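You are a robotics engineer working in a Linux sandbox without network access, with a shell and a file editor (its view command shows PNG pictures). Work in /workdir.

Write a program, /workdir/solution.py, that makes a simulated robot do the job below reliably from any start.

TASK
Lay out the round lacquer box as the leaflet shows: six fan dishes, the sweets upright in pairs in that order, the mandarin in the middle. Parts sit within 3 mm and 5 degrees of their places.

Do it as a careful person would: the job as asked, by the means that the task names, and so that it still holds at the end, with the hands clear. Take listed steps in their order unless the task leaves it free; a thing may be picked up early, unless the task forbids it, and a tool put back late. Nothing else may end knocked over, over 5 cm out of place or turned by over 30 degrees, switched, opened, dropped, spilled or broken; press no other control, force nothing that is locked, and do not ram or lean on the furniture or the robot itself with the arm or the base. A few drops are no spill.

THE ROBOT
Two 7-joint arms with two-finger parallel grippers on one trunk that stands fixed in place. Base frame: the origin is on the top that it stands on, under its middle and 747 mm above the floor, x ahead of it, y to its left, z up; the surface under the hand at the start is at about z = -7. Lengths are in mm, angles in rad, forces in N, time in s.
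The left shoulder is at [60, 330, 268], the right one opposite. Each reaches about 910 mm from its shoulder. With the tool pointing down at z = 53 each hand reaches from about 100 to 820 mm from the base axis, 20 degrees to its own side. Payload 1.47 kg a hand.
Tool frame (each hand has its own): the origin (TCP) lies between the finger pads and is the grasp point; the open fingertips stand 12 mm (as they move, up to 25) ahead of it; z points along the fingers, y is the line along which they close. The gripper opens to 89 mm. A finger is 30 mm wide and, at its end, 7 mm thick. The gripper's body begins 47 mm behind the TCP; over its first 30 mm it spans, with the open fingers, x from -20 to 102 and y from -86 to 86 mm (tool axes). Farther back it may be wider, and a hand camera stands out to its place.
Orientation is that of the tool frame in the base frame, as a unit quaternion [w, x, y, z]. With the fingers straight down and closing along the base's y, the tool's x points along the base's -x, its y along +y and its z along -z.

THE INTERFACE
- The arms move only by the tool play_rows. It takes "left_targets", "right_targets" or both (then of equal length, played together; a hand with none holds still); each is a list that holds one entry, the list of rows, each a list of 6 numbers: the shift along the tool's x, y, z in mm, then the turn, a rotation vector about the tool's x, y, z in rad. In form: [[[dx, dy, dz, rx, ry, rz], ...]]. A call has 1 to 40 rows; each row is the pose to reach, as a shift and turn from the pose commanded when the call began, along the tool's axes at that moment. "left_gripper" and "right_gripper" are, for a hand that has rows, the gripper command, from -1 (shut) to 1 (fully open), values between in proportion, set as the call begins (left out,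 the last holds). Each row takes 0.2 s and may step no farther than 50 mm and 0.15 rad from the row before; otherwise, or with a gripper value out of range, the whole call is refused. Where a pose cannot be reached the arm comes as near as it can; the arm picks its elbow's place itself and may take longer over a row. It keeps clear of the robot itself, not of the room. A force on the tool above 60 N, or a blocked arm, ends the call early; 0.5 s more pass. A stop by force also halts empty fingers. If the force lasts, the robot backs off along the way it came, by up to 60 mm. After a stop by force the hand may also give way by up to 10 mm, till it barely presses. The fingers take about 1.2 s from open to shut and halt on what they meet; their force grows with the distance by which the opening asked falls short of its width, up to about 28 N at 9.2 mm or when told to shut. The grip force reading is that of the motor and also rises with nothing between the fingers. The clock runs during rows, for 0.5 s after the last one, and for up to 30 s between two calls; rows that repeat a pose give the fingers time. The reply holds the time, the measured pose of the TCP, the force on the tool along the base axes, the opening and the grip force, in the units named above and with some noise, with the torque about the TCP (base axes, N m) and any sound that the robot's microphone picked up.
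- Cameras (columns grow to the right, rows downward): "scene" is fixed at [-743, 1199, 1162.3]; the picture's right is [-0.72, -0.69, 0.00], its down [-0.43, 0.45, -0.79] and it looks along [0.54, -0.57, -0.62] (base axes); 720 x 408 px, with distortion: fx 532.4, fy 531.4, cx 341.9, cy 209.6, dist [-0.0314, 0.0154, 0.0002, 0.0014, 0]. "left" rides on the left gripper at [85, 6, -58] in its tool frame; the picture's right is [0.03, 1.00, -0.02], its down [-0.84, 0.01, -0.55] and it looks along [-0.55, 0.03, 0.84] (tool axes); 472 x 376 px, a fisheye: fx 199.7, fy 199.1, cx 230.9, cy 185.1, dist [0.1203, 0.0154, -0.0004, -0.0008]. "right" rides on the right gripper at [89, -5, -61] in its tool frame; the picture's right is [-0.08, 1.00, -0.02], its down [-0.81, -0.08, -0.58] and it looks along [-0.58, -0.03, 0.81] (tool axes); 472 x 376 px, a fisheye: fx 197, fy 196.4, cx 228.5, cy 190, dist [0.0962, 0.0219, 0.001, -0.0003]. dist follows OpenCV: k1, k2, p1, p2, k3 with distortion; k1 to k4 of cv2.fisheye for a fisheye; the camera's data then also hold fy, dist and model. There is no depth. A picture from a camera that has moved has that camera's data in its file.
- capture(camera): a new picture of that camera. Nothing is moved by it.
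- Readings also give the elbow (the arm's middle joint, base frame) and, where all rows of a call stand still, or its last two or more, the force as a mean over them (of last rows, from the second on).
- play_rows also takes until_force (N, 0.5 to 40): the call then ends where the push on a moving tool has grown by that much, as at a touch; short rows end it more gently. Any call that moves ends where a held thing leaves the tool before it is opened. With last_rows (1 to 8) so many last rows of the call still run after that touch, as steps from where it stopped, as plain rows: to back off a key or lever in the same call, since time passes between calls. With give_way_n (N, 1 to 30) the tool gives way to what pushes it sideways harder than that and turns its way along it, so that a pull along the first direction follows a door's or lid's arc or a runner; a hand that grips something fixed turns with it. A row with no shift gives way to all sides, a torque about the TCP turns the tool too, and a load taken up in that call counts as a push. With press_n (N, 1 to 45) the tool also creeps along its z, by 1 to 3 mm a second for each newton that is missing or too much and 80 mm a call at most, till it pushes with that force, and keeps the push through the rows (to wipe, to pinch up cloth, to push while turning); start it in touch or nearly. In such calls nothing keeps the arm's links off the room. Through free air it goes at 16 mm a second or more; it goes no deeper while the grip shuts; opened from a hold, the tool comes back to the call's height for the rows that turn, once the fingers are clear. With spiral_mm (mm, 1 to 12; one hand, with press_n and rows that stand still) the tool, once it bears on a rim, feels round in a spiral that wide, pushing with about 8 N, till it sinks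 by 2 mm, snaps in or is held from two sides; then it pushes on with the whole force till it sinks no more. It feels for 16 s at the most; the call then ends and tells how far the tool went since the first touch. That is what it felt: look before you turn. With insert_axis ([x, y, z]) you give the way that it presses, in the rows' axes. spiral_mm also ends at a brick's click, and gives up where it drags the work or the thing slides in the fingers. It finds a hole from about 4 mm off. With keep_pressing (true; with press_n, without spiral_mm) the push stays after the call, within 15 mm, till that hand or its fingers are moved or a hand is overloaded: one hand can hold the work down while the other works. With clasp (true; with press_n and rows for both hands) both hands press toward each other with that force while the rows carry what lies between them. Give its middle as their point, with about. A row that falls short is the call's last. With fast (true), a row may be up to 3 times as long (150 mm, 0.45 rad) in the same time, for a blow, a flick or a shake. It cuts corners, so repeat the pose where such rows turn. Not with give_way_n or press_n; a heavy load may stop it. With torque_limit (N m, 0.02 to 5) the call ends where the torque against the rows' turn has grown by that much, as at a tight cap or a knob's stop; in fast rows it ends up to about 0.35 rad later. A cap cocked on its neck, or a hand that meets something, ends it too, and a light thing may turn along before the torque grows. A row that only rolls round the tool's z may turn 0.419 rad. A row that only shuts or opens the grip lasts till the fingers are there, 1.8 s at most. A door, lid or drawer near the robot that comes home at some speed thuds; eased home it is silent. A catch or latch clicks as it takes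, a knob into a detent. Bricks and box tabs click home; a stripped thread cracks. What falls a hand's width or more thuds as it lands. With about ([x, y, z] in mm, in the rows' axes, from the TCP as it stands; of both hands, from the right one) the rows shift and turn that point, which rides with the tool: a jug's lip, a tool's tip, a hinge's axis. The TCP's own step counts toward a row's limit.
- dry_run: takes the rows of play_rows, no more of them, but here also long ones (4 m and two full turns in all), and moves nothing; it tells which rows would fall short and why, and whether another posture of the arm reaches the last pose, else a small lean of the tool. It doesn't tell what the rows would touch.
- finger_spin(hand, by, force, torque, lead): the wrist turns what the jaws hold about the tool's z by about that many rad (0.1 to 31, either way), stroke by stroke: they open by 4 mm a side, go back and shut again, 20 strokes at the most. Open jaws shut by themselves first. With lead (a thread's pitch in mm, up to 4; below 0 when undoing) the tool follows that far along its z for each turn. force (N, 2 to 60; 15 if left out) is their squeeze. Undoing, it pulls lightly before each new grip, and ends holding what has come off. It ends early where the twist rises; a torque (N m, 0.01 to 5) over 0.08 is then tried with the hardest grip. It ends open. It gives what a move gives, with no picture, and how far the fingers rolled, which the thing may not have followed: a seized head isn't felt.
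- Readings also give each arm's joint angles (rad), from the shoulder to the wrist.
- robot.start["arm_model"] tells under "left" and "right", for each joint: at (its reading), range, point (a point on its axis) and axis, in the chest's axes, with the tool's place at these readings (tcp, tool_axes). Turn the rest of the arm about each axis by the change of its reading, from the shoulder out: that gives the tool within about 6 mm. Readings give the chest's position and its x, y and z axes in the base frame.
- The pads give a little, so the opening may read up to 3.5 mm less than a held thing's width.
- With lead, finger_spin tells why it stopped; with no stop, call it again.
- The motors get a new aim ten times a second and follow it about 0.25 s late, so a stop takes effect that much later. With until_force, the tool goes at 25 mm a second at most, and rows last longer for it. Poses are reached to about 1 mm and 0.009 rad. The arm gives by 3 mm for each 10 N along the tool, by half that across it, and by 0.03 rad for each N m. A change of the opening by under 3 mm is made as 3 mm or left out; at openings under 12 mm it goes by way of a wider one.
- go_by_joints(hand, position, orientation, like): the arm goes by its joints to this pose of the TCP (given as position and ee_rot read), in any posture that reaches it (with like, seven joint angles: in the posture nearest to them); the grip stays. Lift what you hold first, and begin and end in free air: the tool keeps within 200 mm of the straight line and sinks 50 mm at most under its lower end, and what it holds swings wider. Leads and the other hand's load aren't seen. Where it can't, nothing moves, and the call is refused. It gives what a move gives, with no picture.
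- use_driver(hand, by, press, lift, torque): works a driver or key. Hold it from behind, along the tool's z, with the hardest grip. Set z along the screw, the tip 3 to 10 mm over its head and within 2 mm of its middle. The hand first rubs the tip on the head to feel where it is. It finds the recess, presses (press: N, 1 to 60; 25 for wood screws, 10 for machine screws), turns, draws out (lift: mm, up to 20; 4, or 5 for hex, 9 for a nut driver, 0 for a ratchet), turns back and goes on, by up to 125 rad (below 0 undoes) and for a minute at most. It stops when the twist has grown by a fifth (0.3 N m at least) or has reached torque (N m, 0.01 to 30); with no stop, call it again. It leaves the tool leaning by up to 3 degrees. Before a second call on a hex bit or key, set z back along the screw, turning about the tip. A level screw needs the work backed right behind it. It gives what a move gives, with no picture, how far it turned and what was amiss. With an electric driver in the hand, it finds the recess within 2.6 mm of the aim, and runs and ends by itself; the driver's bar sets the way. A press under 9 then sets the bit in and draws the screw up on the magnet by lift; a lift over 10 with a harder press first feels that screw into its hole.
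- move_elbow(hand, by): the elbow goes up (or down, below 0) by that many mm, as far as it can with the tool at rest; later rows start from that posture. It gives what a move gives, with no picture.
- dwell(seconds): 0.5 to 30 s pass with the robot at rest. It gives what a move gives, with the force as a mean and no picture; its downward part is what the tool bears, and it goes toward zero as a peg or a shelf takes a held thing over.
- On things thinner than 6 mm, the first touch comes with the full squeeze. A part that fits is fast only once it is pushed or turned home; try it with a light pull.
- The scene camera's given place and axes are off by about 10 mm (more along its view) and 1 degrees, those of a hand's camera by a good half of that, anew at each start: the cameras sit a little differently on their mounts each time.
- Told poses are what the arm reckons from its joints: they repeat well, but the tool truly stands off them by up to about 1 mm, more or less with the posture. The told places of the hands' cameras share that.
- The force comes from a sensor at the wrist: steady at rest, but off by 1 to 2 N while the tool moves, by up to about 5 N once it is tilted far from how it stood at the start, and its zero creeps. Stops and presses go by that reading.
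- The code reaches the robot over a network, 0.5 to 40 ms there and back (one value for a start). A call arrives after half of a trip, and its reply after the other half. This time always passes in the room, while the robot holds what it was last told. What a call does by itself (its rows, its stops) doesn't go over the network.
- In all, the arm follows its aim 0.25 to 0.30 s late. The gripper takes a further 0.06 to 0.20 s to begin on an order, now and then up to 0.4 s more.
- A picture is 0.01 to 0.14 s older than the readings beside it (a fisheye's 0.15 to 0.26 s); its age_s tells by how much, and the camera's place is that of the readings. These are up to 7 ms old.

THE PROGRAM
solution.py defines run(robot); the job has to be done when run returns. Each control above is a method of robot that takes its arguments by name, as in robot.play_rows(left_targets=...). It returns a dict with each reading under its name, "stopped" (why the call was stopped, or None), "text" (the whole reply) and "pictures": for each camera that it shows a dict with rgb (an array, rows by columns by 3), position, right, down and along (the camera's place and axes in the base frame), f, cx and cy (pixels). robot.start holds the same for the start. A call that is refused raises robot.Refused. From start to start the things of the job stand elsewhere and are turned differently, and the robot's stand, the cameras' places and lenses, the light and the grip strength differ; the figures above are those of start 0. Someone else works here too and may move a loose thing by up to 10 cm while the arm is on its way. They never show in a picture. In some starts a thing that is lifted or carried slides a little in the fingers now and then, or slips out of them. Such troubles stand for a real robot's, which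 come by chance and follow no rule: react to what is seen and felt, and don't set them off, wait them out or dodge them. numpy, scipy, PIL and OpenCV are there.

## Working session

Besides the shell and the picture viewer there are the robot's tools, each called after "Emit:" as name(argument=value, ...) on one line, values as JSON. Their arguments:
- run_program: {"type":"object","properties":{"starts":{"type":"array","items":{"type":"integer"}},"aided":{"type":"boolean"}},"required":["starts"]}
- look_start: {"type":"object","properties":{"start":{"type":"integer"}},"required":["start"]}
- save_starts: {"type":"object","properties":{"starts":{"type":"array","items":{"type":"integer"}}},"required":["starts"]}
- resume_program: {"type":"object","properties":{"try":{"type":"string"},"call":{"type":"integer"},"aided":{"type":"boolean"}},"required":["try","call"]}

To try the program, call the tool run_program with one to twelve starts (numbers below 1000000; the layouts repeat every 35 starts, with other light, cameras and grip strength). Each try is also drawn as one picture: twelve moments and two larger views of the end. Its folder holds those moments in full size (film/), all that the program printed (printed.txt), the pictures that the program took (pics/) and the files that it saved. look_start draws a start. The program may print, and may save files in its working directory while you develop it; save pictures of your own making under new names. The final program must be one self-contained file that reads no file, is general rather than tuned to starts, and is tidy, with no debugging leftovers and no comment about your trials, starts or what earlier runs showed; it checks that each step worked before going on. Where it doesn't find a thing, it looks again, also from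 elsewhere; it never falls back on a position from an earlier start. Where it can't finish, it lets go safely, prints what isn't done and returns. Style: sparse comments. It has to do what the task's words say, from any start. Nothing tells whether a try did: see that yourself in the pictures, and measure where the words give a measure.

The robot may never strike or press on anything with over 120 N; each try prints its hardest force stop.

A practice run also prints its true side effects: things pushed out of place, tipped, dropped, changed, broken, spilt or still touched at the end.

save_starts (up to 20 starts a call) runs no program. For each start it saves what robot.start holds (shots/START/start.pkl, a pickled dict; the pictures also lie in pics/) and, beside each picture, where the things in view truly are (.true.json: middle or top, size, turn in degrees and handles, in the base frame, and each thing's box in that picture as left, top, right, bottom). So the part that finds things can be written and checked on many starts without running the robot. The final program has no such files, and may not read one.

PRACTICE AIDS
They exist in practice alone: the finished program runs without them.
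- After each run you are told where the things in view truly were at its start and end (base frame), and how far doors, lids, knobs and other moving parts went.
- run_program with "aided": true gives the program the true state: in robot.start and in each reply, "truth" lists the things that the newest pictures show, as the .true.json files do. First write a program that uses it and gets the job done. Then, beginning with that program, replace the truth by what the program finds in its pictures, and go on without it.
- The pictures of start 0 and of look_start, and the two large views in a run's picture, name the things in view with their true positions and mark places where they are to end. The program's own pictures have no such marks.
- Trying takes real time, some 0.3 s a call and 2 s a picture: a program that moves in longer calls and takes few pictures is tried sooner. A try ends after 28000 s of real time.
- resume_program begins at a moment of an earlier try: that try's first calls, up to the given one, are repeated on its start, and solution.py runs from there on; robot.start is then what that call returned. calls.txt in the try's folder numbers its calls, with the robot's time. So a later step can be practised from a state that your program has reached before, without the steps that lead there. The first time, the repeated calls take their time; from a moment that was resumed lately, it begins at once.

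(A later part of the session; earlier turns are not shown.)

```bash
cd /workdir && cat src/f_scene.py; head -c 21000 src/g_plan.py
```

```text
class Scene:
    """What is known of the table: the box, the parts of the set, and the room around them."""

    def __init__(self):
        self.box = self.first_yaw = self.room = self.tray = None
        self.white = np.array([-0.15, 0.2])
        self.things = []

    def placed(self, key):
        return next((thing for thing in self.things if thing.place == key), None)

    def loose(self, kind):
        return [thing for thing in self.things if thing.kind == kind and thing.place is None]

    def dishes_in_box(self):
        return [thing for thing in self.things if thing.kind == "dish" and thing.place is not None]

    def unseen(self, kinds):
        """One entry for each part of these kinds whose whereabouts are not known."""
        known = [thing.kind for thing in self.things]
        return [kind for kind in kinds for _ in range(len(PLACES[kind]) - known.count(kind))]

    def parts(self, near, without=None, reach=190):
        return [thing for thing in self.things if thing is not without and span(thing.at - near) < reach]

    def bodies(self, near, without=None, reach=190):
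        return [body for body in (self.box, self.tray) if body] + self.parts(near, without, reach)

    def tray_gap(self, points):
        return self.tray.level_gap(points) if self.tray else np.full(points.shape[:-1], 999.0)

    def set_gap(self, points, without=None):
        """Level distance from the box and the parts."""
        gap = span(points - self.box.at) - BOX_RADIUS * self.box.scale
        for thing in self.things:
            if thing is not without:
                gap = np.minimum(gap, thing.distance(points * [1, 1, 0] + (thing.at[2] + 2) * UP))
        return gap

    def covered(self, points, margin=0.0):
        return np.min([self.set_gap(points), self.tray_gap(points), stand_gap(points * [1, 1, 0])], 0) < margin

    def in_box(self, at):
        return span(at - self.box.at) < BOX_RADIUS * self.box.scale

    def astray(self, thing):
        """Whether a loose part has to go to a free spot before it can be put in its place."""
        off_limits = self.tray_gap(thing.at) > 0 if thing.kind in SWEETS else self.in_box(thing.at)
        return off_limits or thing.tipped or thing.at[2] > self.floor(thing.at) + 1

    def floor(self, at):
        """The height at which a round thing stands at this place."""
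        height = TRAY_FLOOR if self.tray_gap(at) < 0 else 0.0
        if self.in_box(at):
            height = BOX_FLOOR + DISH_FLOOR * (span(at - self.box.at) > DISH_INNER * self.box.scale)
        return height * self.box.scale

    def target(self, key):
        """A part in its place. A sweet's place lies halfway between what the box and its dish say."""
        target = self.box.place(key)
        dish = self.placed(key[:1]) if len(key) == 2 else None
        if dish:
            cell = self.box.place(key[:1])
            by_dish = dish.at + turned(target.at - cell.at, dish.yaw - cell.yaw)
            target.at[:2] = (target.at + by_dish)[:2] / 2
        return target

    def move_box(self, box):
        for thing in self.things:
            if self.in_box(thing.at):
                thing.at = box.at + turned(thing.at - self.box.at, box.yaw - self.box.yaw)
                thing.yaw += box.yaw - self.box.yaw
        self.box = box

    def track_box(self, views, held=()):
        """Fit the box anew; False if it is not about where it was."""
        dishes = [dish for dish in self.dishes_in_box() if dish.place not in [thing.place for thing in held]]
        lines, past = box_lines(self.box, dishes), self.parts(self.box.at) + list(held)
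        box, share = fit_box(views, self.box, lines, past)
        if share < 0.85:
            box, share = best_fit([(box, share + 0.02)] + seek_box(views, self.box, lines, (-6, -3, 0, 3, 6), past))
        if share > 0.6:
            self.move_box(box)
        return share > 0.6

    def locate_box(self, views):
        """Fit the box, also if it has been moved; its cells keep their numbers."""
        lines, fits = box_lines(self.box, self.dishes_in_box()), []
        for at in box_spots(views, self.box, lines):
            fits += seek_box(views, replace(self.box, at=at), lines, range(-24, 25, 4))
        box, share = best_fit(fits)
        if share > 0.5:
            self.move_box(box)
        return self.track_box(views)

    def track(self, views, thing):
        """Fit a part anew; False if it is not about where it was."""
        past = self.bodies(thing.at, thing, 130)
        if thing.tipped:
            return True
        if thing.kind == "dish":
            fitted, share = fit_dish(views, thing, past, (3, 2) if thing.place else (8, 5, 3, 2.5))
            found = share > 0.65
        else:
            fitted, share = fit_round(views, thing, past)
            found = share > 0.58 and contrast(views, fitted) > 0.085 and colour_misfit(views, fitted, self.white) < 6
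        if found:
            thing.at, thing.yaw = fitted.at, fitted.yaw
        return found

    def vacancy(self, kind, around, reach):
        """A test for the places around here at which there may be a further part of this kind."""
        known = [thing.at for thing in self.things if kind == "dish" or thing.kind != "dish"]

        def vacant(points):
            apart = np.min([span(points - at) for at in known] + [stand_gap(points + 20 * UP) + 15], 0)
            return (span(points - around) < reach + 10) & (apart > 18) & (self.room.gap(points + 140 * UP) > 0)
        return vacant

    def detect(self, views, kinds, around, reach):
        """Forget the loose parts of these kinds around a place, and find those that stand there afresh."""
        self.things = [thing for thing in self.things if thing.kind not in kinds or self.in_box(thing.at) or span(thing.at - around) > reach]
        scale, missing, vacant = self.box.scale, self.unseen(kinds), self.vacancy(kinds[0], around, reach)
        if "dish" in missing:
            self.things += find_dishes(views, scale, self.covered, vacant)[:len(missing)]
        elif missing:
            spots = find_rounds(views, missing, scale, around, reach + 40, self.floor, vacant)
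            if len(missing) > 6 and len(spots) > 6:
                self.white = np.median([colours_of(views, fits[0])[1, :2] for fits in spots[:10]], 0)
            self.things += name_rounds(views, spots, self.white)

    def guesses(self, views, kind, around, reach):
        """What may be a missing part of this kind, however it lies; best first."""
        if kind == "dish":
            known = [thing for thing in self.things if thing.kind == kind]
            fits = [fit_dish(best_views(views, spot.at), spot, fallen=True) for spot in rim_spots(views, self.box.scale, around, reach, known)]
            return [dish for dish, share in sorted(fits, key=lambda fit: -fit[1]) if share > 0.65]
        spots = find_rounds(views, [kind], self.box.scale, around, reach + 40, self.floor, self.vacancy(kind, around, reach), 0.2)
        costs = {thing: unlikeness(views, thing, self.white) for thing, in spots}
        return sorted((thing for thing in costs if costs[thing] < 7), key=costs.get)

    def confirm(self, views, guess, eye):
        """Fit a guess at any height on the line of sight to it, and keep it if it is what it seemed."""
        past, sight = self.bodies(guess.at, None, 130), (eye - guess.middle) / (eye - guess.middle)[2]
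        guesses = [guess] + [replace(guess, at=guess.at + (height - guess.at[2]) * sight, up=UP) for height in range(0, 46, 5)]
        if guess.kind == "dish":
            thing, share = lie_of_dish(views, guesses[:8:2], ())
            floor, found = min(self.floor(thing.at), BOX_FLOOR * thing.scale), share > 0.6
        else:
            thing, share = lie_of_round(views, guesses, past, self.floor)
            floor, found = self.floor(thing.at), unlikeness(views[:1], replace(thing, belief=share), self.white) < 6.5 and share > 0.4
        if found and all(np.linalg.norm(thing.middle - other.middle) > 12 for other in self.things if other.extent < 2 * thing.extent):
            if not thing.tipped and thing.at[2] < floor + 2.5:
                thing.at[2] = floor
                misses = {key: span(self.target(key).at - thing.at) for key in PLACES[thing.kind] if not self.placed(key)}
                thing.place = min((key for key in misses if misses[key] < 28), key=misses.get, default=None)
            self.things.append(thing)




TILTS, BACK_TILTS = (0.0, 0.2, 0.35, 0.5, 0.65, 0.85), (-0.3, -0.45)
ROLLING_TILTS = (-0.45, -0.25, 0.0, 0.3, 0.6, 0.85, 1.05)
HOVER, CARRY = 60.0, 47.0
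COST_LIMIT = 14.0
CRAMPED, VERY_CRAMPED = 3.0, 9.0


@dataclass(frozen=True, eq=False)
class Grasp:
    """How a part sits in the hand: its foot from the TCP and its yaw, both against the tool's yaw."""
    tilt: float
    offset: np.ndarray
    turn: float
    width: float
    tight: float
    loose: float
    cost: float

    def poses(self, hand, at, yaws):
        return hand.poses(at - turned(self.offset, yaws), yaws, self.tilt)

    def held(self, thing, tcp, yaw):
        return replace(thing, at=tcp + turned(self.offset, yaw), yaw=yaw + self.turn)


@dataclass(eq=False)
class Move:
    cost: float
    hand: Hand
    thing: Thing
    grasp: Grasp
    opening: float
    pick: np.ndarray
    target: Thing
    put: np.ndarray
    is_push: bool = False
    rolled: Grasp = None

    def end_near(self, pose):
        return min(self.pick, self.put, key=lambda end: span(end - pose))


def tilt_cost(tilt):
    return 2 * tilt + 10 * excess(tilt - 0.6)


def round_grasps(thing, firmer=0.0):
    """Sweets are held near one end of the pads, which keeps the fingers off the side wall of their dish."""
    shape, scale = thing.shape, thing.scale
    width = shape.width * scale
    tight, loose = width - shape.squeeze - firmer, width + (8 if shape is MANDARIN else 1.1)
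    for tilt in TILTS:
        for along in (0,) if shape is MANDARIN and tilt < 0.3 else (-9,) if tilt else (-8, 8):
            edge, rib = np.array([[along, 0, 0], [-RIB_HALF, 0, -RIB_START]] + tip_ahead(tight) * UP) @ tool_axes(0, tilt).T
            height = shape.grip_height * scale
            if shape is not MANDARIN:
                height = min(height, (DISH_HEIGHT - DISH_FLOOR) * scale - rib[2] + edge[2])
            yield Grasp(tilt, edge - height * UP, 0.0, width, tight, loose, tilt_cost(tilt))


def push_grasps(ball):
    """A ball against one pad, which stays above the rim of the dish."""
    width = BALL_AT_RIM * ball.scale
    for tilt, opening, side in product(TILTS, (width + 8, 70 * ball.scale, FULLY_OPEN), (-1, 1)):
        for along in (-11.5,) if tilt else (-8, 0, 8):
            points = [[along, side * (opening - width) / 2, 0], [-PLATE_HALF, 0, 0]] + tip_ahead(opening) * UP
            middle, low = points @ tool_axes(0, tilt).T
            offset = np.r_[middle[:2], low[2] - 0.5 - (DISH_HEIGHT - DISH_FLOOR) * ball.scale]
            yield Grasp(tilt, offset, -side * np.pi / 2, opening, opening, opening, tilt_cost(tilt) + abs(along) / 30)


def drag_grasps(cookie, opening=13.0):
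    """A cookie under the fingertips, which press on it lightly."""
    for tilt, turn in product(TILTS, np.radians(np.arange(0, 360, 30))):
        touch = tool_axes(0, tilt) @ [-PLATE_HALF if tilt else 0, 0, tip_ahead(opening)]
        yield Grasp(tilt, touch - (COOKIE.height * cookie.scale - 1.7) * UP, turn, opening, opening, opening, tilt_cost(tilt))


def rolling_grasps(sweet, along, depth):
    """A tipped sweet at the very tips, where it stays as the hand leans."""
    width = sweet.shape.width * sweet.scale
    tight = width - sweet.shape.squeeze - 0.5
    return [Grasp(tilt, tool_axes(0, tilt) @ [along, 0, tip_ahead(tight) - depth] + sweet.at - sweet.middle, 0.0,
                  width, tight, width + 8, 1.5 * (depth < 0)) for tilt in ROLLING_TILTS]


def dish_grasps(dish, to_box):
    """Across the dish, or else by one wall; on the way to the box, only by what will stand above it."""
    scale, deep = dish.scale, 9.0 if to_box else 13.0
    holds = [([-1.1, 0, DISH_HEIGHT], 0.0, 60.7, deep, 0.0)]
    holds += [(RIM_POINTS[k], bearing(RIM_NORMALS[k]), 5.0, depth, 3.5 if to_box else 2.0)
              for k, depth in ((7, deep), (15, deep), (23, deep), (54, 12.0), (73, 12.0))]
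    for (point, closing, width, depth, cost), tilt in product(holds, TILTS if to_box else TILTS + BACK_TILTS):
        slope, way = max(np.tan(abs(tilt)), 1e-6), np.copysign(1, tilt)
        to_middle = (scale * depth * slope - min(30 * np.cos(tilt), scale * depth / slope)) / 2
        on_rim = tool_axes(0, tilt) @ [-way * PLATE_HALF, 0, tip_ahead(scale * width - 2)] + [way * to_middle, 0, scale * depth]
        point = dish.tip(dish.at + scale * turned(point, dish.yaw)) - dish.at
        for turn in (np.pi / 2 - closing, -np.pi / 2 - closing):
            yield Grasp(tilt, on_rim - turned(point, turn - dish.yaw), turn, scale * width, scale * width - 10,
                        scale * width + 7, cost + 3 * abs(tilt) + 15 * excess(slope - depth / 30))


def shortfall(gaps, wanted, leeway):
    return (excess(wanted - gaps.min(-1)) / leeway) ** 2


def stretch(hand, at):
    """How far a place is outside the ring in which a hand can take any roll."""
    return excess(np.abs(span(at - hand.base) - 440) - 190) / 15


def finger_points(opening):
    return np.concatenate(gripper_parts(opening)[:2])


class Planner:
    """Chooses hand, grasp, place and route by one cost: strain on the arm and nearness to anything."""

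    def __init__(self, scene, hands):
        self.scene, self.hands = scene, hands
        self.failed, self.left_behind = [], []
        self.cramp_limit = VERY_CRAMPED

    def risk(self, hand, poses, opening, bodies=()):
        bulk = hand.carried(poses, hand_bulk(opening))
        return (hand.strain(poses) + shortfall(stand_gap(bulk, hand.side), 16, 6) + shortfall(bulk[..., 2], 25, 4)
                + shortfall(nearest_gap(bodies, bulk, 10.0), 10, 3) + shortfall(self.scene.room.gap(bulk), 20, 9))

    def finger_risk(self, hand, poses, opening, bodies, wanted, leeway):
        fingers = hand.carried(poses, finger_points(opening))
        gaps = np.minimum(nearest_gap(bodies, fingers, wanted), stand_gap(fingers))
        return shortfall(gaps, wanted, leeway) + shortfall(gaps, 0, 0.25) + shortfall(span(fingers - hand.base), 88, 4)

    @staticmethod
    def misgiving(hand, poses, failed, breadth=1.0):
        """A cost for poses like those that have already failed."""
        return sum(weight * np.exp(-(((poses - pose) / [20, 20, 60, 0.3, 0.1] / breadth) ** 2).sum(-1))
                   for other, pose, weight in failed if other is hand)

    def route(self, hand, start, goal, opening, level, load=None, without=None):
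        """Waypoints to a goal, at least as high as `level`, turning where there is room to."""
        a, b = hand.to_polar(start), hand.to_polar(goal)
        routes = []
        for lift in (0, 35, 80, 160, 230):
            up, over = (at_height(end, max(end[2], min(level + lift, HIGH))) for end in (a, b))
            routes.append([up, up, over, over])
            for share in (0.0, 0.5, 1.0):
                radius, azimuth = a[:2] + share * (b[:2] - a[:2])
                for via, lean in product((np.clip(radius, 280, 560), 260, 380, 500), (1, 0) if max(a[4], b[4]) > 0.4 else (1,)):
                    routes.append([up, *(np.r_[via, azimuth, end[2:4], lean * end[4]] for end in (up, over)), over])
        routes = hand.from_polar(np.array([[a, *route, b] for route in routes]))
        points = finger_points(opening)[::8] if load is None else load
        bodies = self.scene.bodies(start[:3], without, 2000)
        lengths = hand.effort(routes[:, :-1], routes[:, 1:]).sum(1) / 20
        lengths += excess(routes[:, 1, 2] - level) / (300 if load is None else 80)

        def risk(poses):
            low = hand.carried(poses, points)
            gaps = np.minimum(nearest_gap(bodies, low, 5.0), stand_gap(low, hand.side) - 5)
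            return self.risk(hand, poses, opening) + shortfall(gaps, 5, 1.5) + shortfall(self.scene.room.gap(low), 10, 6)

        at_ends = risk(np.array([start, goal]))
        best, choice = np.inf, 0
        for index in np.argsort(lengths, kind="stable"):
            if lengths[index] < best:
                poses = hand.between(routes[index, :-1], routes[index, 1:], np.linspace(0, 1, 13)[1:]).reshape(-1, 5)
                excused = [cost * (span(poses - end) < 25) for cost, end in zip(at_ends, (start, goal))]
                cost = lengths[index] + excess(risk(poses) - np.maximum(*excused)).max()
                best, choice = min((best, choice), (cost, index))
        return list(routes[choice, 1:])

    def carry_route(self, hand, thing, grasp, start, put):
        level = max(CARRY * thing.scale, thing.at[2] + 15) + 15 * thing.tipped - grasp.offset[2]
        outline = RIM_POINTS[::3] * [1, 1, 0] if thing.kind == "dish" else thing.shape.radius * CIRCLE[::6]
        load = (grasp.offset + thing.scale * turned(outline, grasp.turn)) @ tool_axes(0, grasp.tilt)
        start = at_height(start, max(level, start[2]))
        return [start] + self.route(hand, start, at_height(put, level), grasp.width, level, load, thing)

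    def stands(self, hand, ideal):
        """Poses beside some ideal ones from which to take a picture, and their costs."""
        shifts = np.concatenate([np.zeros((1, 3))] + [reach * CIRCLE[::9] for reach in (35, 80, 140, 210)])
        poses = ideal[:, None] + np.pad(shifts, ((0, 0), (0, 2)))
        costs = self.risk(hand, poses, FULLY_OPEN) + stretch(hand, poses[..., :3]) / 4 + span(shifts) / 60
        costs += shortfall(self.scene.room.gap(hand.carried(poses, lattice([-15, 15], [-50, 0, 50], [20]).reshape(-1, 3))), 10, 6)
        return poses.reshape(-1, 5), costs.ravel()

    def viewpoints(self, hand, at, height, turn):
        """Poses from which the hand's camera looks down on a place, past the fingers, and their costs."""
        yaws = turn + np.linspace(0, 2 * np.pi, 12, endpoint=False)
        ideal = hand.poses(at * [1, 1, 0] + height * UP - tool_axes(yaws, 0.3) @ hand.mount[0], yaws, 0.3)
        poses, costs = self.stands(hand, ideal)
        sights = normalised(at - hand.carried(poses, hand.mount[0][None])[:, 0])
        low_in_picture = (sights * (hand.frame(poses) @ hand.mount[1][:, 1])).sum(1)
        return poses, costs + (excess(low_in_picture + 0.1) / 0.06) ** 2

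    def picks(self, hand, thing, grasp, yaws):
        """The poses at which a part can be taken, with the best opening for each and its cost."""
        poses, bodies = grasp.poses(hand, thing.at, yaws), self.scene.bodies(thing.at, thing)
        openings = grasp.width + np.array([14, 8, 3])
        costs = np.array([self.finger_risk(hand, poses, opening, bodies, wanted, 1.2) + cost
                          for opening, wanted, cost in zip(openings, (3.0, 2.5, 0.5), (0, 0.4, 4))])
        cost = costs.min(0) + self.risk(hand, poses, openings[0], bodies) + self.misgiving(hand, poses, self.failed)
        return poses, openings[costs.argmin(0)], cost

    def puts(self, hand, thing, grasp, target):
        """The poses at which a part can be let go, and their costs."""
        bodies = self.scene.bodies(target.at, thing)
        if target.place and thing.kind != "dish":
            flips = [0, np.pi] if grasp.tilt else [np.pi * (grasp.offset[0] < 0)]
            flip, askew, inward, aside = lattice(flips, np.radians(np.arange(-16, 17, 4)), np.arange(0.5, 3.1, 0.5),
                                                 [0.4, 1.2]).reshape(-1, 4).T
            to_wall = target.yaw + target.place[1] * np.pi / 2
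            at = target.at - inward[:, None] * unit(target.yaw) - aside[:, None] * unit(to_wall)
            poses = grasp.poses(hand, at, to_wall + askew + flip)
            rib = tool_axes(0, grasp.tilt)[2] @ [-RIB_HALF, 0, tip_ahead(grasp.tight) - RIB_START]
            poses = at_height(poses, target.at[2] + (DISH_HEIGHT - DISH_FLOOR) * thing.scale - rib)
            cost = (self.finger_risk(hand, raised(poses, 2.5), grasp.tight, bodies, 2.5, 1.0) + 0.1 * inward ** 2
                    + self.finger_risk(hand, raised(poses, 1.5), grasp.loose, bodies, 1.0, 1.0) + 0.3 * aside ** 2)
        else:
            yaws = np.array([target.yaw - grasp.turn]) if target.place else np.radians(np.arange(0, 360, 30))
            poses = grasp.poses(hand, target.at, yaws)
            cost = self.finger_risk(hand, poses, grasp.loose, bodies, 1.0, 0.8)
        return poses, cost + self.risk(hand, poses, grasp.loose, bodies) + self.misgiving(hand, poses, self.failed)

    def push_poses(self, hand, sweet, grasp, target, yaws):
        """Where pushes begin and end, and how far from its target each leaves the sweet."""
        ways = unit(yaws + grasp.turn)
        ends = sweet.at + excess(ways @ (target.at - sweet.at))[..., None] * ways
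        starts = sweet.at - (2.0 if grasp.width > sweet.extent else 0.6) * ways
        return grasp.poses(hand, starts, yaws), grasp.poses(hand, ends, yaws), span(ends - target.at)

    def pushes(self, sweet, target):
        """Ways to slide a sweet nearer to a place."""
        moves, bodies, error = [], self.scene.bodies(sweet.at, sweet, 150), target.at - sweet.at
        is_flat = sweet.shape is COOKIE and span(sweet.up) < 0.3
        for hand, grasp in product(self.hands, drag_grasps(sweet) if is_flat else push_grasps(sweet)):
            yaws = bearing(error) - grasp.turn + np.radians(np.arange(-56, 57, 7))
            starts, ends, rests = self.push_poses(hand, sweet, grasp, target, yaws)
            useful = (rests < span(error) - 0.4) & (hand.strain(starts) < COST_LIMIT)
            if useful.any():
                starts, ends = starts[useful], ends[useful]
                costs = (grasp.cost + 5 * rests[useful] / span(error) + self.risk(hand, starts, grasp.loose, bodies)
                         + self.misgiving(hand, starts, self.failed) + hand.effort(hand.pose, starts) / 40)
                for poses, leeway in ((starts, 0.8), (ends, 1.2)):
                    costs += self.finger_risk(hand, raised(poses, 1.5), grasp.loose, bodies, 2.0, leeway)
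                moves += [Move(cost, hand, sweet, grasp, grasp.loose, start, target, end, True)
                          for cost, start, end in zip(costs, starts, ends) if cost < COST_LIMIT]
        return moves

    def cramp(self, at):
        """How awkward a place is for both hands."""
        nearest = min(span(at - hand.base) for hand in self.hands)
        return min(stretch(hand, at) for hand in self.hands) + excess(200 - nearest) / 10

    def handy_turn(self, keys):
        """The turn of the box that brings the first of these places to hand, and the next ones if it can."""
        box = self.scene.box

        def cost(turn):
            cramps = np.array([self.cramp(replace(box, yaw=box.yaw + turn).place(key).at) for key in keys])
            later = np.minimum(cramps / self.cramp_limit, 1) @ 0.7 ** np.arange(len(keys))
            return 2 * cramps[0] + 3 * later + 0.4 * (abs(turn) + abs(wrapped(box.yaw + turn - self.scene.first_yaw)))

        return min(np.radians([k for k in range(-120, 121, 15) if abs(k) > 15]), key=cost)

    def arc(self, hand, dish, grasp, turn):
        """The poses by which a dish takes the box round with it."""
        box, turns = self.scene.box, np.linspace(0, turn, int(abs(turn) / 0.3) + 2)
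        way = grasp.poses(hand, box.at + turned(dish.at - box.at, turns), dish.yaw + turns - grasp.turn)
        way[:, 3] = np.unwrap(way[:, 3])
        return way

    def box_turns(self, turn):
        """Ways to turn the box where it stands, with a dish for a handle, by preference an empty one."""
        scene, moves = self.scene, []
        for hand, dish in product(self.hands, scene.dishes_in_box()):
            for grasp in (grasp for grasp in dish_grasps(dish, True) if grasp.width > 20):
                way = self.arc(hand, dish, grasp, turn)
                _, (opening,), (cost,) = self.picks(hand, dish, grasp, np.array([dish.yaw - grasp.turn]))
                cost += (self.risk(hand, way, opening) + self.misgiving(hand, way, self.failed))[1:].max()
                cost += grasp.cost + len(scene.parts(dish.at, dish, 35))
                moves.append(Move(cost, hand, dish, grasp, opening, way[0], replace(dish, yaw=dish.yaw + turn), way[-1], True))
        return [move for move in moves if move.cost < COST_LIMIT]

    def spare_places(self, thing, targets):
        """Free spots, on the table or for a sweet on the tray, from where some hand can go on to the box."""
        scene, spots = self.scene, level_grid(0, step=12).reshape(-1, 3)
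        room = {"dish": 75, "mandarin": 50}.get(thing.kind, 30)
        if thing.kind in SWEETS:
            gaps = np.where(scene.tray_gap(spots) < -30, scene.set_gap(spots, thing), 0)
        else:
            gaps = np.min([scene.set_gap(spots, thing), scene.tray_gap(spots), stand_gap(spots), scene.room.gap(spots)], 0)

        onward = np.min([stretch(hand, spots) + min(stretch(hand, target.at) for target in targets)
                         for hand in self.hands], 0)
        costs = onward + excess(room - gaps) + span(spots - thing.at) / 200 + 99 * (span(spots - thing.at) < 25)
        places = []
        while len(places) < 5 and gaps[costs.argmin()] > room - 6:
            spot = spots[costs.argmin()]
            places.append(replace(thing, at=spot + scene.floor(spot) * UP, place=None, up=UP))
            costs[span(spots - spot) < 50] = np.inf
        return places

    def moves(self, things, targets):
        """Ways to bring one of the parts to one of the targets."""
        moves = []
        for hand, thing in product(self.hands, things):
            is_dish = thing.kind == "dish"
            firmer = min(2, sum(span(thing.at - at) < 5 for at in self.left_behind))
            for grasp in dish_grasps(thing, targets[0].place) if is_dish else round_grasps(thing, firmer):
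                yaws = np.array([thing.yaw - grasp.turn]) if is_dish else np.radians(np.arange(0, 360, 7.5))
                yaws = yaws[hand.strain(grasp.poses(hand, thing.at, yaws)) < COST_LIMIT]
                if not len(yaws) or grasp.cost > COST_LIMIT:
                    continue
                picks, openings, pick_costs = self.picks(hand, thing, grasp, yaws)
                pick_costs += grasp.cost + hand.effort(hand.pose, picks) / 150 + span(thing.at - hand.base) / 1500
                for target in targets if pick_costs.min() < COST_LIMIT else []:
                    puts, put_costs = self.puts(hand, thing, grasp, target)
                    costs = pick_costs[:, None] + put_costs + hand.effort(picks[:, None], puts) / 80
                    moves += [Move(costs[k].min(), hand, thing, grasp, openings[k], picks[k], target, puts[costs[k].argmin()])
                              for k in np.argsort(costs.min(1))[:8]]
        return [move for move in moves if move.cost < COST_LIMIT]

    def plan(self, things, targets):
        """Moves to a target and, where these are all awkward, to a handier spot first."""
        moves = self.moves(things, targets)
        for thing in things if min((move.cost for move in moves), default=np.inf) > 5 else []:
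            for spare in self.spare_places(thing, targets):
                onward = [move.cost for move in self.moves([spare], targets)]
                if onward:
                    moves += [replace(move, cost=move.cost + min(onward) + 1) for move in self.moves([thing], [spare])]
        return moves

    def rolls(self, sweet, places):
        """Ways to set a tipped sweet down more upright, by leaning the hand that holds it."""
        moves, unavoidable = [], max(np.arccos(sweet.up[2]) - 1.5, 0.15)
        yaws = bearing(sweet.up) + np.radians(np.arange(0, 360, 15))
        yaws = yaws[np.abs(unit(yaws + np.pi / 2) @ sweet.up) < (0.72 if sweet.shape is BALL else 0.4)]
        for hand, along, depth in product(self.hands, (-8, 4), (2, -3)):
            grasps = rolling_grasps(sweet, along, depth)
            ends = [min(((place, *put) for place in places for put in zip(*self.puts(hand, sweet, grasp, place))), key=lambda end: end[2])
                    for grasp in grasps]
            for grasp in grasps:
                picks, openings, pick_costs = self.picks(hand, sweet, grasp, yaws)
                pick_costs += shortfall(hand.carried(picks, finger_points(grasp.tight))[..., 2], self.scene.floor(sweet.at), 0.3)
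                for rolled, (place, put, cost) in zip(grasps, ends):
                    lean = excess(np.arccos(0.999 * sweet.up @ hand.frame(picks) @ tool_axes(0, rolled.tilt)[2]) - unavoidable)
                    costs = grasp.cost + pick_costs + cost + np.minimum(8 * lean, 4 + lean)
                    moves += [Move(costs[k], hand, sweet, grasp, openings[k], picks[k], place, put, rolled=rolled)
                              for k in np.argsort(costs)[:2] if costs[k] < COST_LIMIT]
        return moves

    def rescues(self, thing):
        """Ways to bring a fallen part to a free spot, or else to slide it clear of what is round it."""
        places = self.spare_places(thing, [self.scene.box])
        moves = places and (self.rolls(thing, places) if thing.tipped and thing.kind in SWEETS else self.moves([thing], places))
        if thing.kind in SWEETS 
```

```bash
cd /workdir && tail -c 800 src/g_plan.py; cat src/h_job.py
```

```text
TS else self.moves([thing], places))
        if thing.kind in SWEETS and min((move.cost for move in moves), default=np.inf) > 8:
            spots = thing.middle + 7 * CIRCLE
            clearer = spots[nearest_gap(self.scene.bodies(thing.at, thing), spots).argmax()]
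            moves += [replace(move, cost=move.cost + 8) for move in self.pushes(thing, replace(thing, at=clearer))]
        return moves

    def approach(self, hand, goal):
        return self.route(hand, hand.pose, goal, hand.opening, min(goal[2], 90)) if self.scene.room else [goal]

    def whole_way(self, move):
        carry = [] if move.is_push else self.carry_route(move.hand, move.thing, move.grasp, move.pick, move.put)
        return self.approach(move.hand, raised(move.pick, HOVER)) + [move.pick] + carry + [move.put]


FINAL_SLACK = 1.9


class Job:
    def __init__(self, robot):
        self.robot = robot
        self.troubles = Trouble, robot.Refused
        self.hands = [Hand(robot, "right"), Hand(robot, "left")]
        self.scene = Scene()
        self.planner = Planner(self.scene, self.hands)
        self.hand = self.hands[0]
        self.holding = None
        self.hints, self.box_lost = {}, False

    def use(self, hand):
        """Only one hand works at a time; the other waits out of the way."""
        if hand is not self.hand:
            self.go(self.hand.rest)
        self.hand = hand
        if hand.contorted:
            self.straighten()

    def straighten(self):
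        self.go(self.hand.overhead(-0.5, 360))
        with suppress(self.robot.Refused):
            self.hand.straighten()

    def go(self, goal):
        self.hand.follow(self.planner.approach(self.hand, goal))

    def open_to(self, opening):
        """The jaws do not move by less than 3 mm, so small changes go by way of a wider opening."""
        change = opening - self.hand.opening
        if 0.8 < change < 3 and opening < FULLY_OPEN:
            self.hand.settle_at(opening + 5)
        if not -1.5 < change < 0.8:
            self.hand.open_to(opening)

    # Looking

    def look_from(self, poses, costs, opening=FULLY_OPEN):
        """A picture from the cheapest of these poses that the hand reaches."""
        hand, refused = self.hand, []
        for _ in range(10):
            pose = poses[np.argmin(costs + self.planner.misgiving(hand, poses, refused, 3.0))]
            if hand.out_of_reach(self.planner.approach(hand, pose) + [raised(pose, 15)]) is None:
                self.go(pose)
                self.open_to(opening)
                return hand.look()
            refused.append((hand, pose, 4.0))
        raise Trouble("no viewpoint is in reach")

    def inspect(self, at, height, turn=0.0):
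        """Two pictures from over a place, with the wrist rolled in between."""
        options = {hand: self.planner.viewpoints(hand, at, height, turn) for hand in self.hands}
        self.use(min(options, key=lambda hand: np.sort(options[hand][1])[:6].mean() + 0.5 * (hand is not self.hand)))
        poses, costs = options[self.hand]
        return [self.look_from(poses, costs + weight * np.abs(np.abs(poses[:, 3] - self.hand.pose[3]) - apart))
                for apart, weight in ((0.0, 0.1), (2.0, 2.0))]

    def survey(self, turn):
        """Pictures of the whole table from high up."""
        views = []
        for hand in self.hands:
            self.use(hand)
            self.go(hand.rest)
            self.open_to(FULLY_OPEN)
            for outward, radius in ((0.1 + turn, 400), (-0.85 + turn, 400), (-1.1 + turn, 240), (1.1, 400)):
                hand.follow([hand.overhead(outward, radius)])
                views.append(hand.look())
        return views

    def calibrate(self, hand):
        """Find how the hand's camera sits by looking at the box all round, and the table's height by touch."""
        self.use(hand)
        box = self.scene.box
        views = [self.look_from(*self.planner.stands(hand, np.array([[*box.at[:2], *stand]])))
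                 for stand in ((180, 2.8, 0.25), (100, 0.8, 0), (100, 2.3, 0), (100, 3.9, 0), (100, 5.5, 0), (170, 4.6, 0.3))]
        for scale in (1.0, 1.06, 0.94):
            at = find_box(views, scale)
            error, box, _ = fit_mount(views, np.zeros(6), Box(box.at if at is None else at, -np.pi / 2, scale), 6, (18, 12, 8, 4))
            box, _ = best_fit(seek_box(views, box, box_lines(box), range(-28, 29, 4)))
            error, box, share = fit_mount(views, error, box, 6, (3, 2))
            if share > 0.7:
                break
        else:
            raise Trouble("the box could not be measured")
        hand.table = self.feel_table(box)
        hand.mount_error, box, _ = fit_mount(views, error, replace(box, at=box.at * [1, 1, 0]), 0.02, (3, 2, 2))
        self.scene.box = replace(box, yaw=wrapped(box.yaw + np.pi / 2, SIXTH) - np.pi / 2)

    def feel_table(self, box):
        """The table's height in the base frame, from a light touch on the floor of the box."""
        hand, opening = self.hand, 16.0
        reach = BOX_FLOOR * box.scale + tip_ahead(opening)
        places = [box.place(key) for key in PLACES["mandarin"] + PLACES["dish"]]
        poses = np.array([[*place.at + tip_ahead(opening) * UP, np.pi, 0] for place in places])
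        for touch in poses[np.argsort(self.planner.risk(hand, poses, opening) + (np.arange(7) > 0))]:
            if hand.out_of_reach(self.planner.approach(hand, raised(touch, 70)) + [raised(touch, -6)]) is None:
                break
        else:
            return self.hands[0].table
        self.go(raised(touch, 70))
        self.open_to(opening)
        hand.follow([raised(touch, 26)])
        if hand.lower(raised(touch, 4), 3.0) < 2:
            hand.lower(raised(touch, -6), 0.6)
        table = hand.position[2] - reach
        hand.follow([raised(touch, 70)])
        if abs(table - hand.table - box.at[2]) > 4.5:
            raise Trouble("the box was not felt where it was seen")
        return table

    def prepare(self, attempt):
        scene, views = self.scene, self.survey(0.07 * attempt)
        at = find_box(views)
        if at is None:
            raise Trouble("the box was not found")
        scene.box, scene.tray, scene.things = Box(at, -np.pi / 2, 1.0), None, []
        for hand in self.hands:
            hand.wood = wood_chroma([view for view in views if view.hand is hand], scene.box)
        scene.tray = find_tray(views, scene.box)
        scene.room = Room(views, scene.covered)
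        self.hands.sort(key=lambda hand: span(at - hand.base))
        for hand in self.hands:
            self.calibrate(hand)
        scene.first_yaw = scene.box.yaw
        for view in views:
            view.correct(view.hand.mount_error)
        self.map_table(views if span(scene.box.at - at) < 15 else self.survey(0.0))
        scene.detect(self.inspect(scene.tray.at, 240), SWEETS, scene.tray.at, 170)

    def find_box(self, turn=0.0):
        views = self.inspect(self.scene.box.at, 210, turn)
        if not self.scene.locate_box(views):
            raise Trouble("the box was lost from sight")
        self.box_lost = False
        return views

    def map_table(self, views):
        """Find the tray, the parts that stand on the table and the room around them."""
        scene = self.scene
        scene.tray = find_tray(views, scene.box) or scene.tray
        if scene.tray is None:
            raise Trouble("the tray was not found")
        for kind in ("dish", "mandarin"):
            scene.detect(views, [kind], scene.box.at, 650)
        scene.room = Room(views, scene.covered)

    def examine(self, guess, eye):
        """Look from above and from all round at what may be a missing part."""
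        self.use(min(self.hands, key=lambda hand: stretch(hand, guess.at) + 0.5 * (hand is not self.hand)))
        hand, planner = self.hand, self.planner
        poses, costs = planner.viewpoints(hand, guess.at, 175, 0.0)
        views = [self.look_from(poses, costs + hand.effort(poses, hand.pose) / 8)]
        height = self.scene.floor(guess.at) + (62 if guess.kind in SWEETS else 100)
        for roll in sorted((0.8, 2.35, 3.9, 5.5), reverse=hand.pose[3] > np.pi):
            views.append(self.look_from(*planner.stands(hand, np.array([[*guess.at[:2], height, roll, 0.0]]))))
        self.scene.confirm(views, guess, eye)

    def recognise(self, views, kind, around, reach):
        """Check the known parts around a place, then examine what else is there. True if a part was found."""
        scene, tried = self.scene, []
        for thing in scene.parts(around, None, min(reach, 110)):
            if not scene.track(views, thing) and not self.measure(thing, self.hand.pose, FULLY_OPEN):
                scene.things.remove(thing)
        known = len(scene.things)
        for guess in scene.guesses(views, kind, around, reach):
            if scene.unseen([kind]) and len(tried) < 3 and all(span(guess.at - at) > 15 for at in tried):
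                tried.append(guess.at)
                self.examine(guess, best_views(views, guess.at)[0].position)
        return len(scene.things) > known

    def search(self, kind, attempt):
        """Look for a part where it may have got to, then in the box, on the tray and over the whole table."""
        scene, searched = self.scene, []
        for at in (*self.hints.pop(kind, ()), scene.box.at, scene.tray.at):
            at = scene.box.at if scene.in_box(at) else at
            if all(span(at - other) > 40 for other in searched):
                searched.append(at)
                views = self.find_box(attempt) if scene.in_box(at) else self.inspect(at, 220 + 5 * (attempt % 5), attempt)
                if self.recognise(views, kind, at, 170):
                    return
        views = self.survey(0.07 * (attempt % 4))
        self.map_table(views)
        if scene.unseen([kind]):
            self.recognise(views, kind, scene.box.at, 700)

    def lose(self, thing, *places):
        """Forget a part, so that it is looked for and examined at these places."""
        self.scene.things.remove(thing)
        self.hints[thing.kind] = places

    def follow_box(self, views, held=()):
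        if not self.scene.track_box(views, held):
            self.box_lost = True
            raise Trouble("the box is not where it was")

    def measure(self, thing, near, opening):
        """Measure a part and its neighbours from straight above, with the hand near a pose. False if it is gone."""
        scene, hand, views = self.scene, self.hand, []
        poses, costs = self.planner.viewpoints(hand, thing.at, 175, hand.yaw(near))
        for wish in (hand.effort(poses, near) / 8, 2 * np.abs(np.abs(poses[:, 3] - near[3]) - 1.6)):
            views.append(self.look_from(poses, costs + wish, opening))
            if scene.in_box(thing.at):
                self.follow_box(views, [thing])
            for other in sorted(scene.parts(thing.at, thing, 65), key=lambda other: other.kind != "dish"):
                scene.track(views, other)
            if scene.track(views, thing):
                return True
        return False

    # Moving things

    def choose(self, moves):
        """The cheapest of the moves that the arm can make."""
        planner, refused = self.planner, []
        for _ in range(min(len(moves), 16)):
            move = min(moves, key=lambda m: m.cost + np.sum(planner.misgiving(m.hand, np.array([m.pick, m.put]), refused)))
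            moves.remove(move)
            self.use(move.hand)
            short = move.hand.out_of_reach(planner.whole_way(move))
            if short is None:
                planner.failed += refused
                return move
            refused.append((move.hand, move.end_near(short), 4.0))
        planner.failed, planner.cramp_limit = planner.failed + refused if refused else [], CRAMPED
        self.straighten()
        raise Trouble("no grasp is in reach")

    def close_in(self, thing, near, opening):
        if not self.measure(thing, near, opening):
            self.lose(thing, thing.at)
            raise Trouble(f"the {thing.kind} is not where it was")

    def reach_down(self, move, pose, opening):
        """Bring the fingers down beside a part."""
        self.go(raised(pose, 35))
        self.open_to(opening)
        if self.hand.lower(pose, 2.0) > (3.5 if move.is_push else 2.5):
            self.lose(move.thing, move.thing.at)
            raise Trouble(f"the fingers met something beside the {move.thing.kind}")

    def take(self, move):
        """Look at the part and grip it. False if the move has to be planned anew."""
        hand, thing, grasp, was = move.hand, move.thing, move.grasp, replace(move.thing)
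        self.close_in(thing, move.pick, move.opening)
        yaw = hand.yaw(move.pick) + thing.yaw - was.yaw
        (pick,), (opening,), (cost,) = self.planner.picks(hand, thing, grasp, np.array([yaw]))
        if span(thing.at - was.at) > 8 or abs(pick[3] - move.pick[3]) > 0.2 or cost > move.cost + 2:
            return False
        self.reach_down(move, pick, opening)
        hand.settle_at(grasp.tight)
        astray = turned(pick[:3] + hand.table * UP - hand.position, -yaw) * [1, 0, 1]
        grasp = move.rolled or grasp
        self.holding = replace(move, pick=pick, grasp=replace(grasp, offset=grasp.offset + astray))
        if not -7 < hand.opening - grasp.width < 3 or thing.kind == "dish" and not hand.clamps:
            raise Trouble(f"the {thing.kind} is not squarely in the fingers")
        return True

    def carry(self, move):
        """Bring the part over its target. Returns the move as it now has to end."""
        planner, hand, thing, grasp, target = self.planner, move.hand, move.thing, move.grasp, move.target
        hand.follow(planner.carry_route(hand, thing, grasp, hand.pose, move.put), 30.0)
        if target.place is not None:
            self.follow_box([hand.look()], [grasp.held(thing, hand.pose[:3], hand.yaw(hand.pose))])
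            target = self.scene.target(target.place)
        puts, costs = planner.puts(hand, thing, grasp, target)
        put = puts[np.argmin(costs + 10 * (puts[:, 3] - move.put[3]) ** 2)]
        hand.follow([at_height(put, hand.pose[2])], 15.0)
        return replace(move, target=target, put=put)

    def seat(self, move, asides, slack):
        """Lower a part till it bears, trying a little aside where it or a finger catches on an edge."""
        hand = self.hand
        above = hand.lower(raised(move.put, 16), 3.0) + 16
        for aside in [[0, 0]] + asides if above < 24 else []:
            goal = move.put + np.r_[turned(np.r_[aside, 0], move.target.yaw), 0, 0]
            if any(aside):
                hand.follow([raised(hand.pose, 3), raised(goal, above + 3)], 5.0)
            above = hand.lower(raised(goal, -2), 1.2) - 2
            if move.thing.kind == "dish" and not hand.clamps:
                raise Trouble("the dish has slipped out")
            if above < slack:
                return
        raise Trouble(f"the {move.thing.kind} does not go into its place")

    def release_in_dish(self, grasp, scale):
        """Open far enough to free a sweet, but not so far that the dish hangs on the backs of the fingers."""
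        hand, room = self.hand, (DISH_OUTER - DISH_INNER - 2 * DISH_WALL) * scale - 2 * PLATE_THICK - 1.1
        for _ in range(3):
            hand.settle_at(grasp.loose)
            if grasp.width < hand.opening < room:
                return
            hand.settle_at(min(grasp.tight, hand.opening - 3))
        hand.settle_at(grasp.loose)

    def set_down(self, move):
        """Lower the part and let it go. False if it may have slipped out before that."""
        hand, thing, grasp, place = move.hand, move.thing, move.grasp, move.target.place
        if not place:
            self.seat(move, [], 24 if thing.tipped else 10)
        elif thing.kind == "dish":
            self.seat(move, [[0, 1.3], [0, -1.3], [1.2, 0], [-1.2, 0]], 3.5)
        else:
            self.seat(move, [[-0.9, -0.9 * place[1]], [0.9, -0.9 * place[1]]], 4.5)
        if thing.kind in SWEETS:
            hand.move(at_height(hand.pose, hand.position[2] - hand.table + 1.3), 2.0)
        was_held = hand.feels_load()
        if place and thing.kind in SWEETS:
            self.release_in_dish(grasp, thing.scale)
        else:
            hand.settle_at(grasp.loose + 1)
        self.holding, left = None, grasp.held(thing, hand.pose[:3], hand.yaw(hand.pose))
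        thing.at, thing.yaw, thing.place = np.r_[left.at[:2], move.target.at[2]], left.yaw, place
        self.withdraw()
        return was_held

    def withdraw(self):
        hand, pose = self.hand, self.hand.pose
        hand.move(raised(pose, 14), 4.0)
        hand.follow([raised(pose, HOVER)])

    def transfer(self, move):
        thing = move.thing
        if self.take(move):
            origin, was_astray = thing.at, thing.place is None and self.scene.astray(thing)
            was_held = self.set_down(self.carry(self.holding))
            if not was_astray and not self.measure(thing, self.hand.pose, self.hand.opening):
                self.planner.left_behind.append(origin)
                self.lose(thing, origin, thing.at)
                raise Trouble(f"the {thing.kind} has not arrived")
            if was_astray or not was_held:
                self.lose(thing, thing.at, origin)

    def push(self, move):
        hand, sweet, was = move.hand, move.thing, move.thing.at
        self.close_in(sweet, move.pick, move.opening)
        target = self.scene.target(sweet.place) if sweet.place else move.target
        start, end, rest = self.planner.push_poses(hand, sweet, move.grasp, target, hand.yaw(move.pick))
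        if span(sweet.at - was) < 3 and rest < span(sweet.at - target.at) - 0.2:
            self.reach_down(move, start, move.opening)
            if hand.move(end, 1.2):
                hand.move(end, 1.2)
            hand.move(raised(hand.between(end, start, 1.5 / span(end - start))[0], 12), 4.0)
            hand.follow([raised(end, HOVER)])
            sweet.at = move.grasp.held(sweet, end[:3], hand.yaw(end)).at
            if sweet.tipped:
                self.lose(sweet, sweet.at)
            else:
                self.close_in(sweet, move.pick, move.opening)

    def turn_box(self, move):
        """Turn the box on the spot by one of its dishes, and ease that dish back to the middle of its play."""
        scene, hand, dish, turn = self.scene, move.hand, move.thing, move.target.yaw - move.thing.yaw
        if not self.take(move):
            return
        grasp, self.holding, self.box_lost = self.holding.grasp, None, True
        try:
            for pose in self.planner.arc(hand, dish, grasp, turn)[1:]:
                stopped = hand.move(pose, 15.0)
                scene.move_box(replace(scene.box, yaw=scene.box.yaw + wrapped(hand.yaw(hand.pose) + grasp.turn - dish.yaw)))
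                if stopped or not hand.clamps:
                    raise Trouble("the box does not turn with its dish")
            self.follow_box([hand.look()], [dish])
            hand.move(at_height(grasp.poses(hand, dish.at, dish.yaw - grasp.turn), hand.pose[2]), 2.0)
        finally:
            hand.settle_at(grasp.loose + 1)
        self.withdraw()
        self.find_box()
        self.close_in(dish, self.hand.pose, FULLY_OPEN)

    def miss(self, key):
        """How far the part at a place is off, in mm; a dish's turn counts 3 mm to 5 degrees."""
        thing, target = self.scene.placed(key), self.scene.target(key)
        turn = np.degrees(abs(wrapped(thing.yaw - target.yaw))) if thing.kind == "dish" else 0
        return max(span(thing.at - target.at), 0.6 * turn)

    def let_go(self):
        """Put whatever may be held back where it came from, or else down, and draw the hand up."""
        hand, move, self.holding = self.hand, self.holding, None
        if move:
            places = move.thing.at, hand.pose[:3]
            self.lose(move.thing, *(places if hand.feels_load() else places[::-1]))
            if hand.clamps or move.thing.kind != "dish":
                with suppress(*self.troubles):
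                    if span(hand.pose - move.pick) > 3:
                        hand.follow(self.planner.carry_route(hand, move.thing, move.grasp, hand.pose, move.pick), 30.0)
                hand.lower(at_height(hand.pose, move.pick[2]), 1.5)
            hand.settle_at(max(move.grasp.loose, hand.opening + 3))
        above = hand.to_polar(at_height(hand.pose, max(hand.pose[2], 90)))
        for outward in (0, 15, 40, 80, -40):
            if not hand.move(hand.from_polar(above + [outward, 0, 0, 0, 0]), 15.0):
                break

    def wrong(self, kind, slack):
        """The places that need work. Each correction of a part makes the next one less worth while."""
        tolerance = max(slack, 2.2 if kind == "dish" else 1.6 if kind == "mandarin" else 1.2)
        return [key for key in PLACES[kind] if not self.scene.placed(key)
                or self.miss(key) > tolerance + 0.35 * self.scene.placed(key).corrections]

    def needed_turn(self, kind, keys):
        """Places right beside an arm's column are turned away from it; the box goes back before the mandarin."""
        scene, planner = self.scene, self.planner
        if scene.placed(()):
            return 0.0
        if kind == "mandarin":
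            back = np.clip(wrapped(scene.first_yaw - scene.box.yaw), -2.6, 2.6)
            return back if abs(back) > 0.2 else 0.0
        if planner.cramp(scene.target(keys[0]).at) < planner.cramp_limit:
            return 0.0
        return planner.handy_turn(keys[:1] + [key for key in sum(PLACES.values(), []) if not scene.placed(key)])

    def step(self, kind, keys, attempt):
        """One move towards having parts of this kind at these places."""
        scene, planner = self.scene, self.planner
        if self.box_lost:
            self.find_box(attempt)
        askew = next((scene.placed(key) for key in keys if scene.placed(key)), None)
        if kind in self.hints or not askew and not scene.loose(kind):
            return self.search(kind, attempt)
        keys = [askew.place] if askew else [key for key in keys if planner.cramp(scene.target(key).at) < planner.cramp_limit] or keys
        stray = next(filter(scene.astray, scene.loose(kind)), None)
        turn = not stray and self.needed_turn(kind, keys)
        turns = turn and (planner.box_turns(turn) or planner.box_turns(turn / 2))
        if turns:
            moves = turns
        elif stray:
            moves = planner.rescues(stray)
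            if not moves:
                return self.lose(stray, stray.at)
        elif askew:
            askew.corrections += 1
            moves = planner.pushes(askew, scene.target(askew.place)) if kind in SWEETS else []
            if not moves and kind in SWEETS and self.miss(askew.place) < 2.7:
                return self.measure(askew, self.hand.pose, self.hand.opening)
            moves = moves or planner.plan([askew], [scene.target(askew.place)])
        else:
            moves = planner.plan(scene.loose(kind), [scene.target(key) for key in keys])
        move = self.choose(list(moves))
        try:
            return self.turn_box(move) if turns else self.push(move) if move.is_push else self.transfer(move)
        except self.troubles:
            planner.failed.append((move.hand, move.end_near(move.hand.pose), 3.0))
            raise

    def succeeds(self, action, *arguments):
        try:
            action(*arguments)
            return True
        except self.troubles as trouble:
            print(f"Trying again: {trouble}")
            self.let_go()
            return False

    def fill(self, kind, slack=0.0):
        """Work until all places of this kind hold their part."""
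        for attempt in range(24 + 3 * len(PLACES[kind])):
            if self.wrong(kind, slack):
                self.succeeds(self.step, kind, self.wrong(kind, slack), attempt)
        if not all(map(self.scene.placed, PLACES[kind])):
            raise Trouble(f"a {kind} could not be placed")

    def review(self):
        """Look closely at every part in the box. True if all are in their places."""
        scene = self.scene
        self.succeeds(self.find_box)
        for thing in sorted(scene.things, key=lambda thing: bearing(thing.at - scene.box.at)):
            thing.corrections = 0
            if thing.kind != "dish" and not self.box_lost:
                self.succeeds(self.close_in, thing, self.hand.pose, FULLY_OPEN)
        return not self.box_lost and not any(self.wrong(kind, FINAL_SLACK) for kind in PLACES)

    def lay_out(self):
        for hand in self.hands:
            hand.follow([at_height(hand.pose, HIGH), hand.rest])
        if not any(self.succeeds(self.prepare, attempt) for attempt in range(5)):
            raise Trouble("the set was not found")
        for kind in PLACES:
            self.fill(kind)
        for _ in range(3):
            if self.review():
                break
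            for kind in PLACES:
                self.fill(kind, FINAL_SLACK)


def run(robot):
    job = Job(robot)
    try:
        job.lay_out()
    except job.troubles as trouble:
        print(f"Giving up: {trouble}")
    with suppress(*job.troubles):
        job.let_go()
        job.go(job.hand.rest)
    for kind, keys in PLACES.items():
        wrong = [key for key in keys if not job.scene.placed(key) or job.miss(key) > 3]
        if wrong:
            print(f"Not done: {kind}, {len(wrong)} of {len(keys)} not in place")
```

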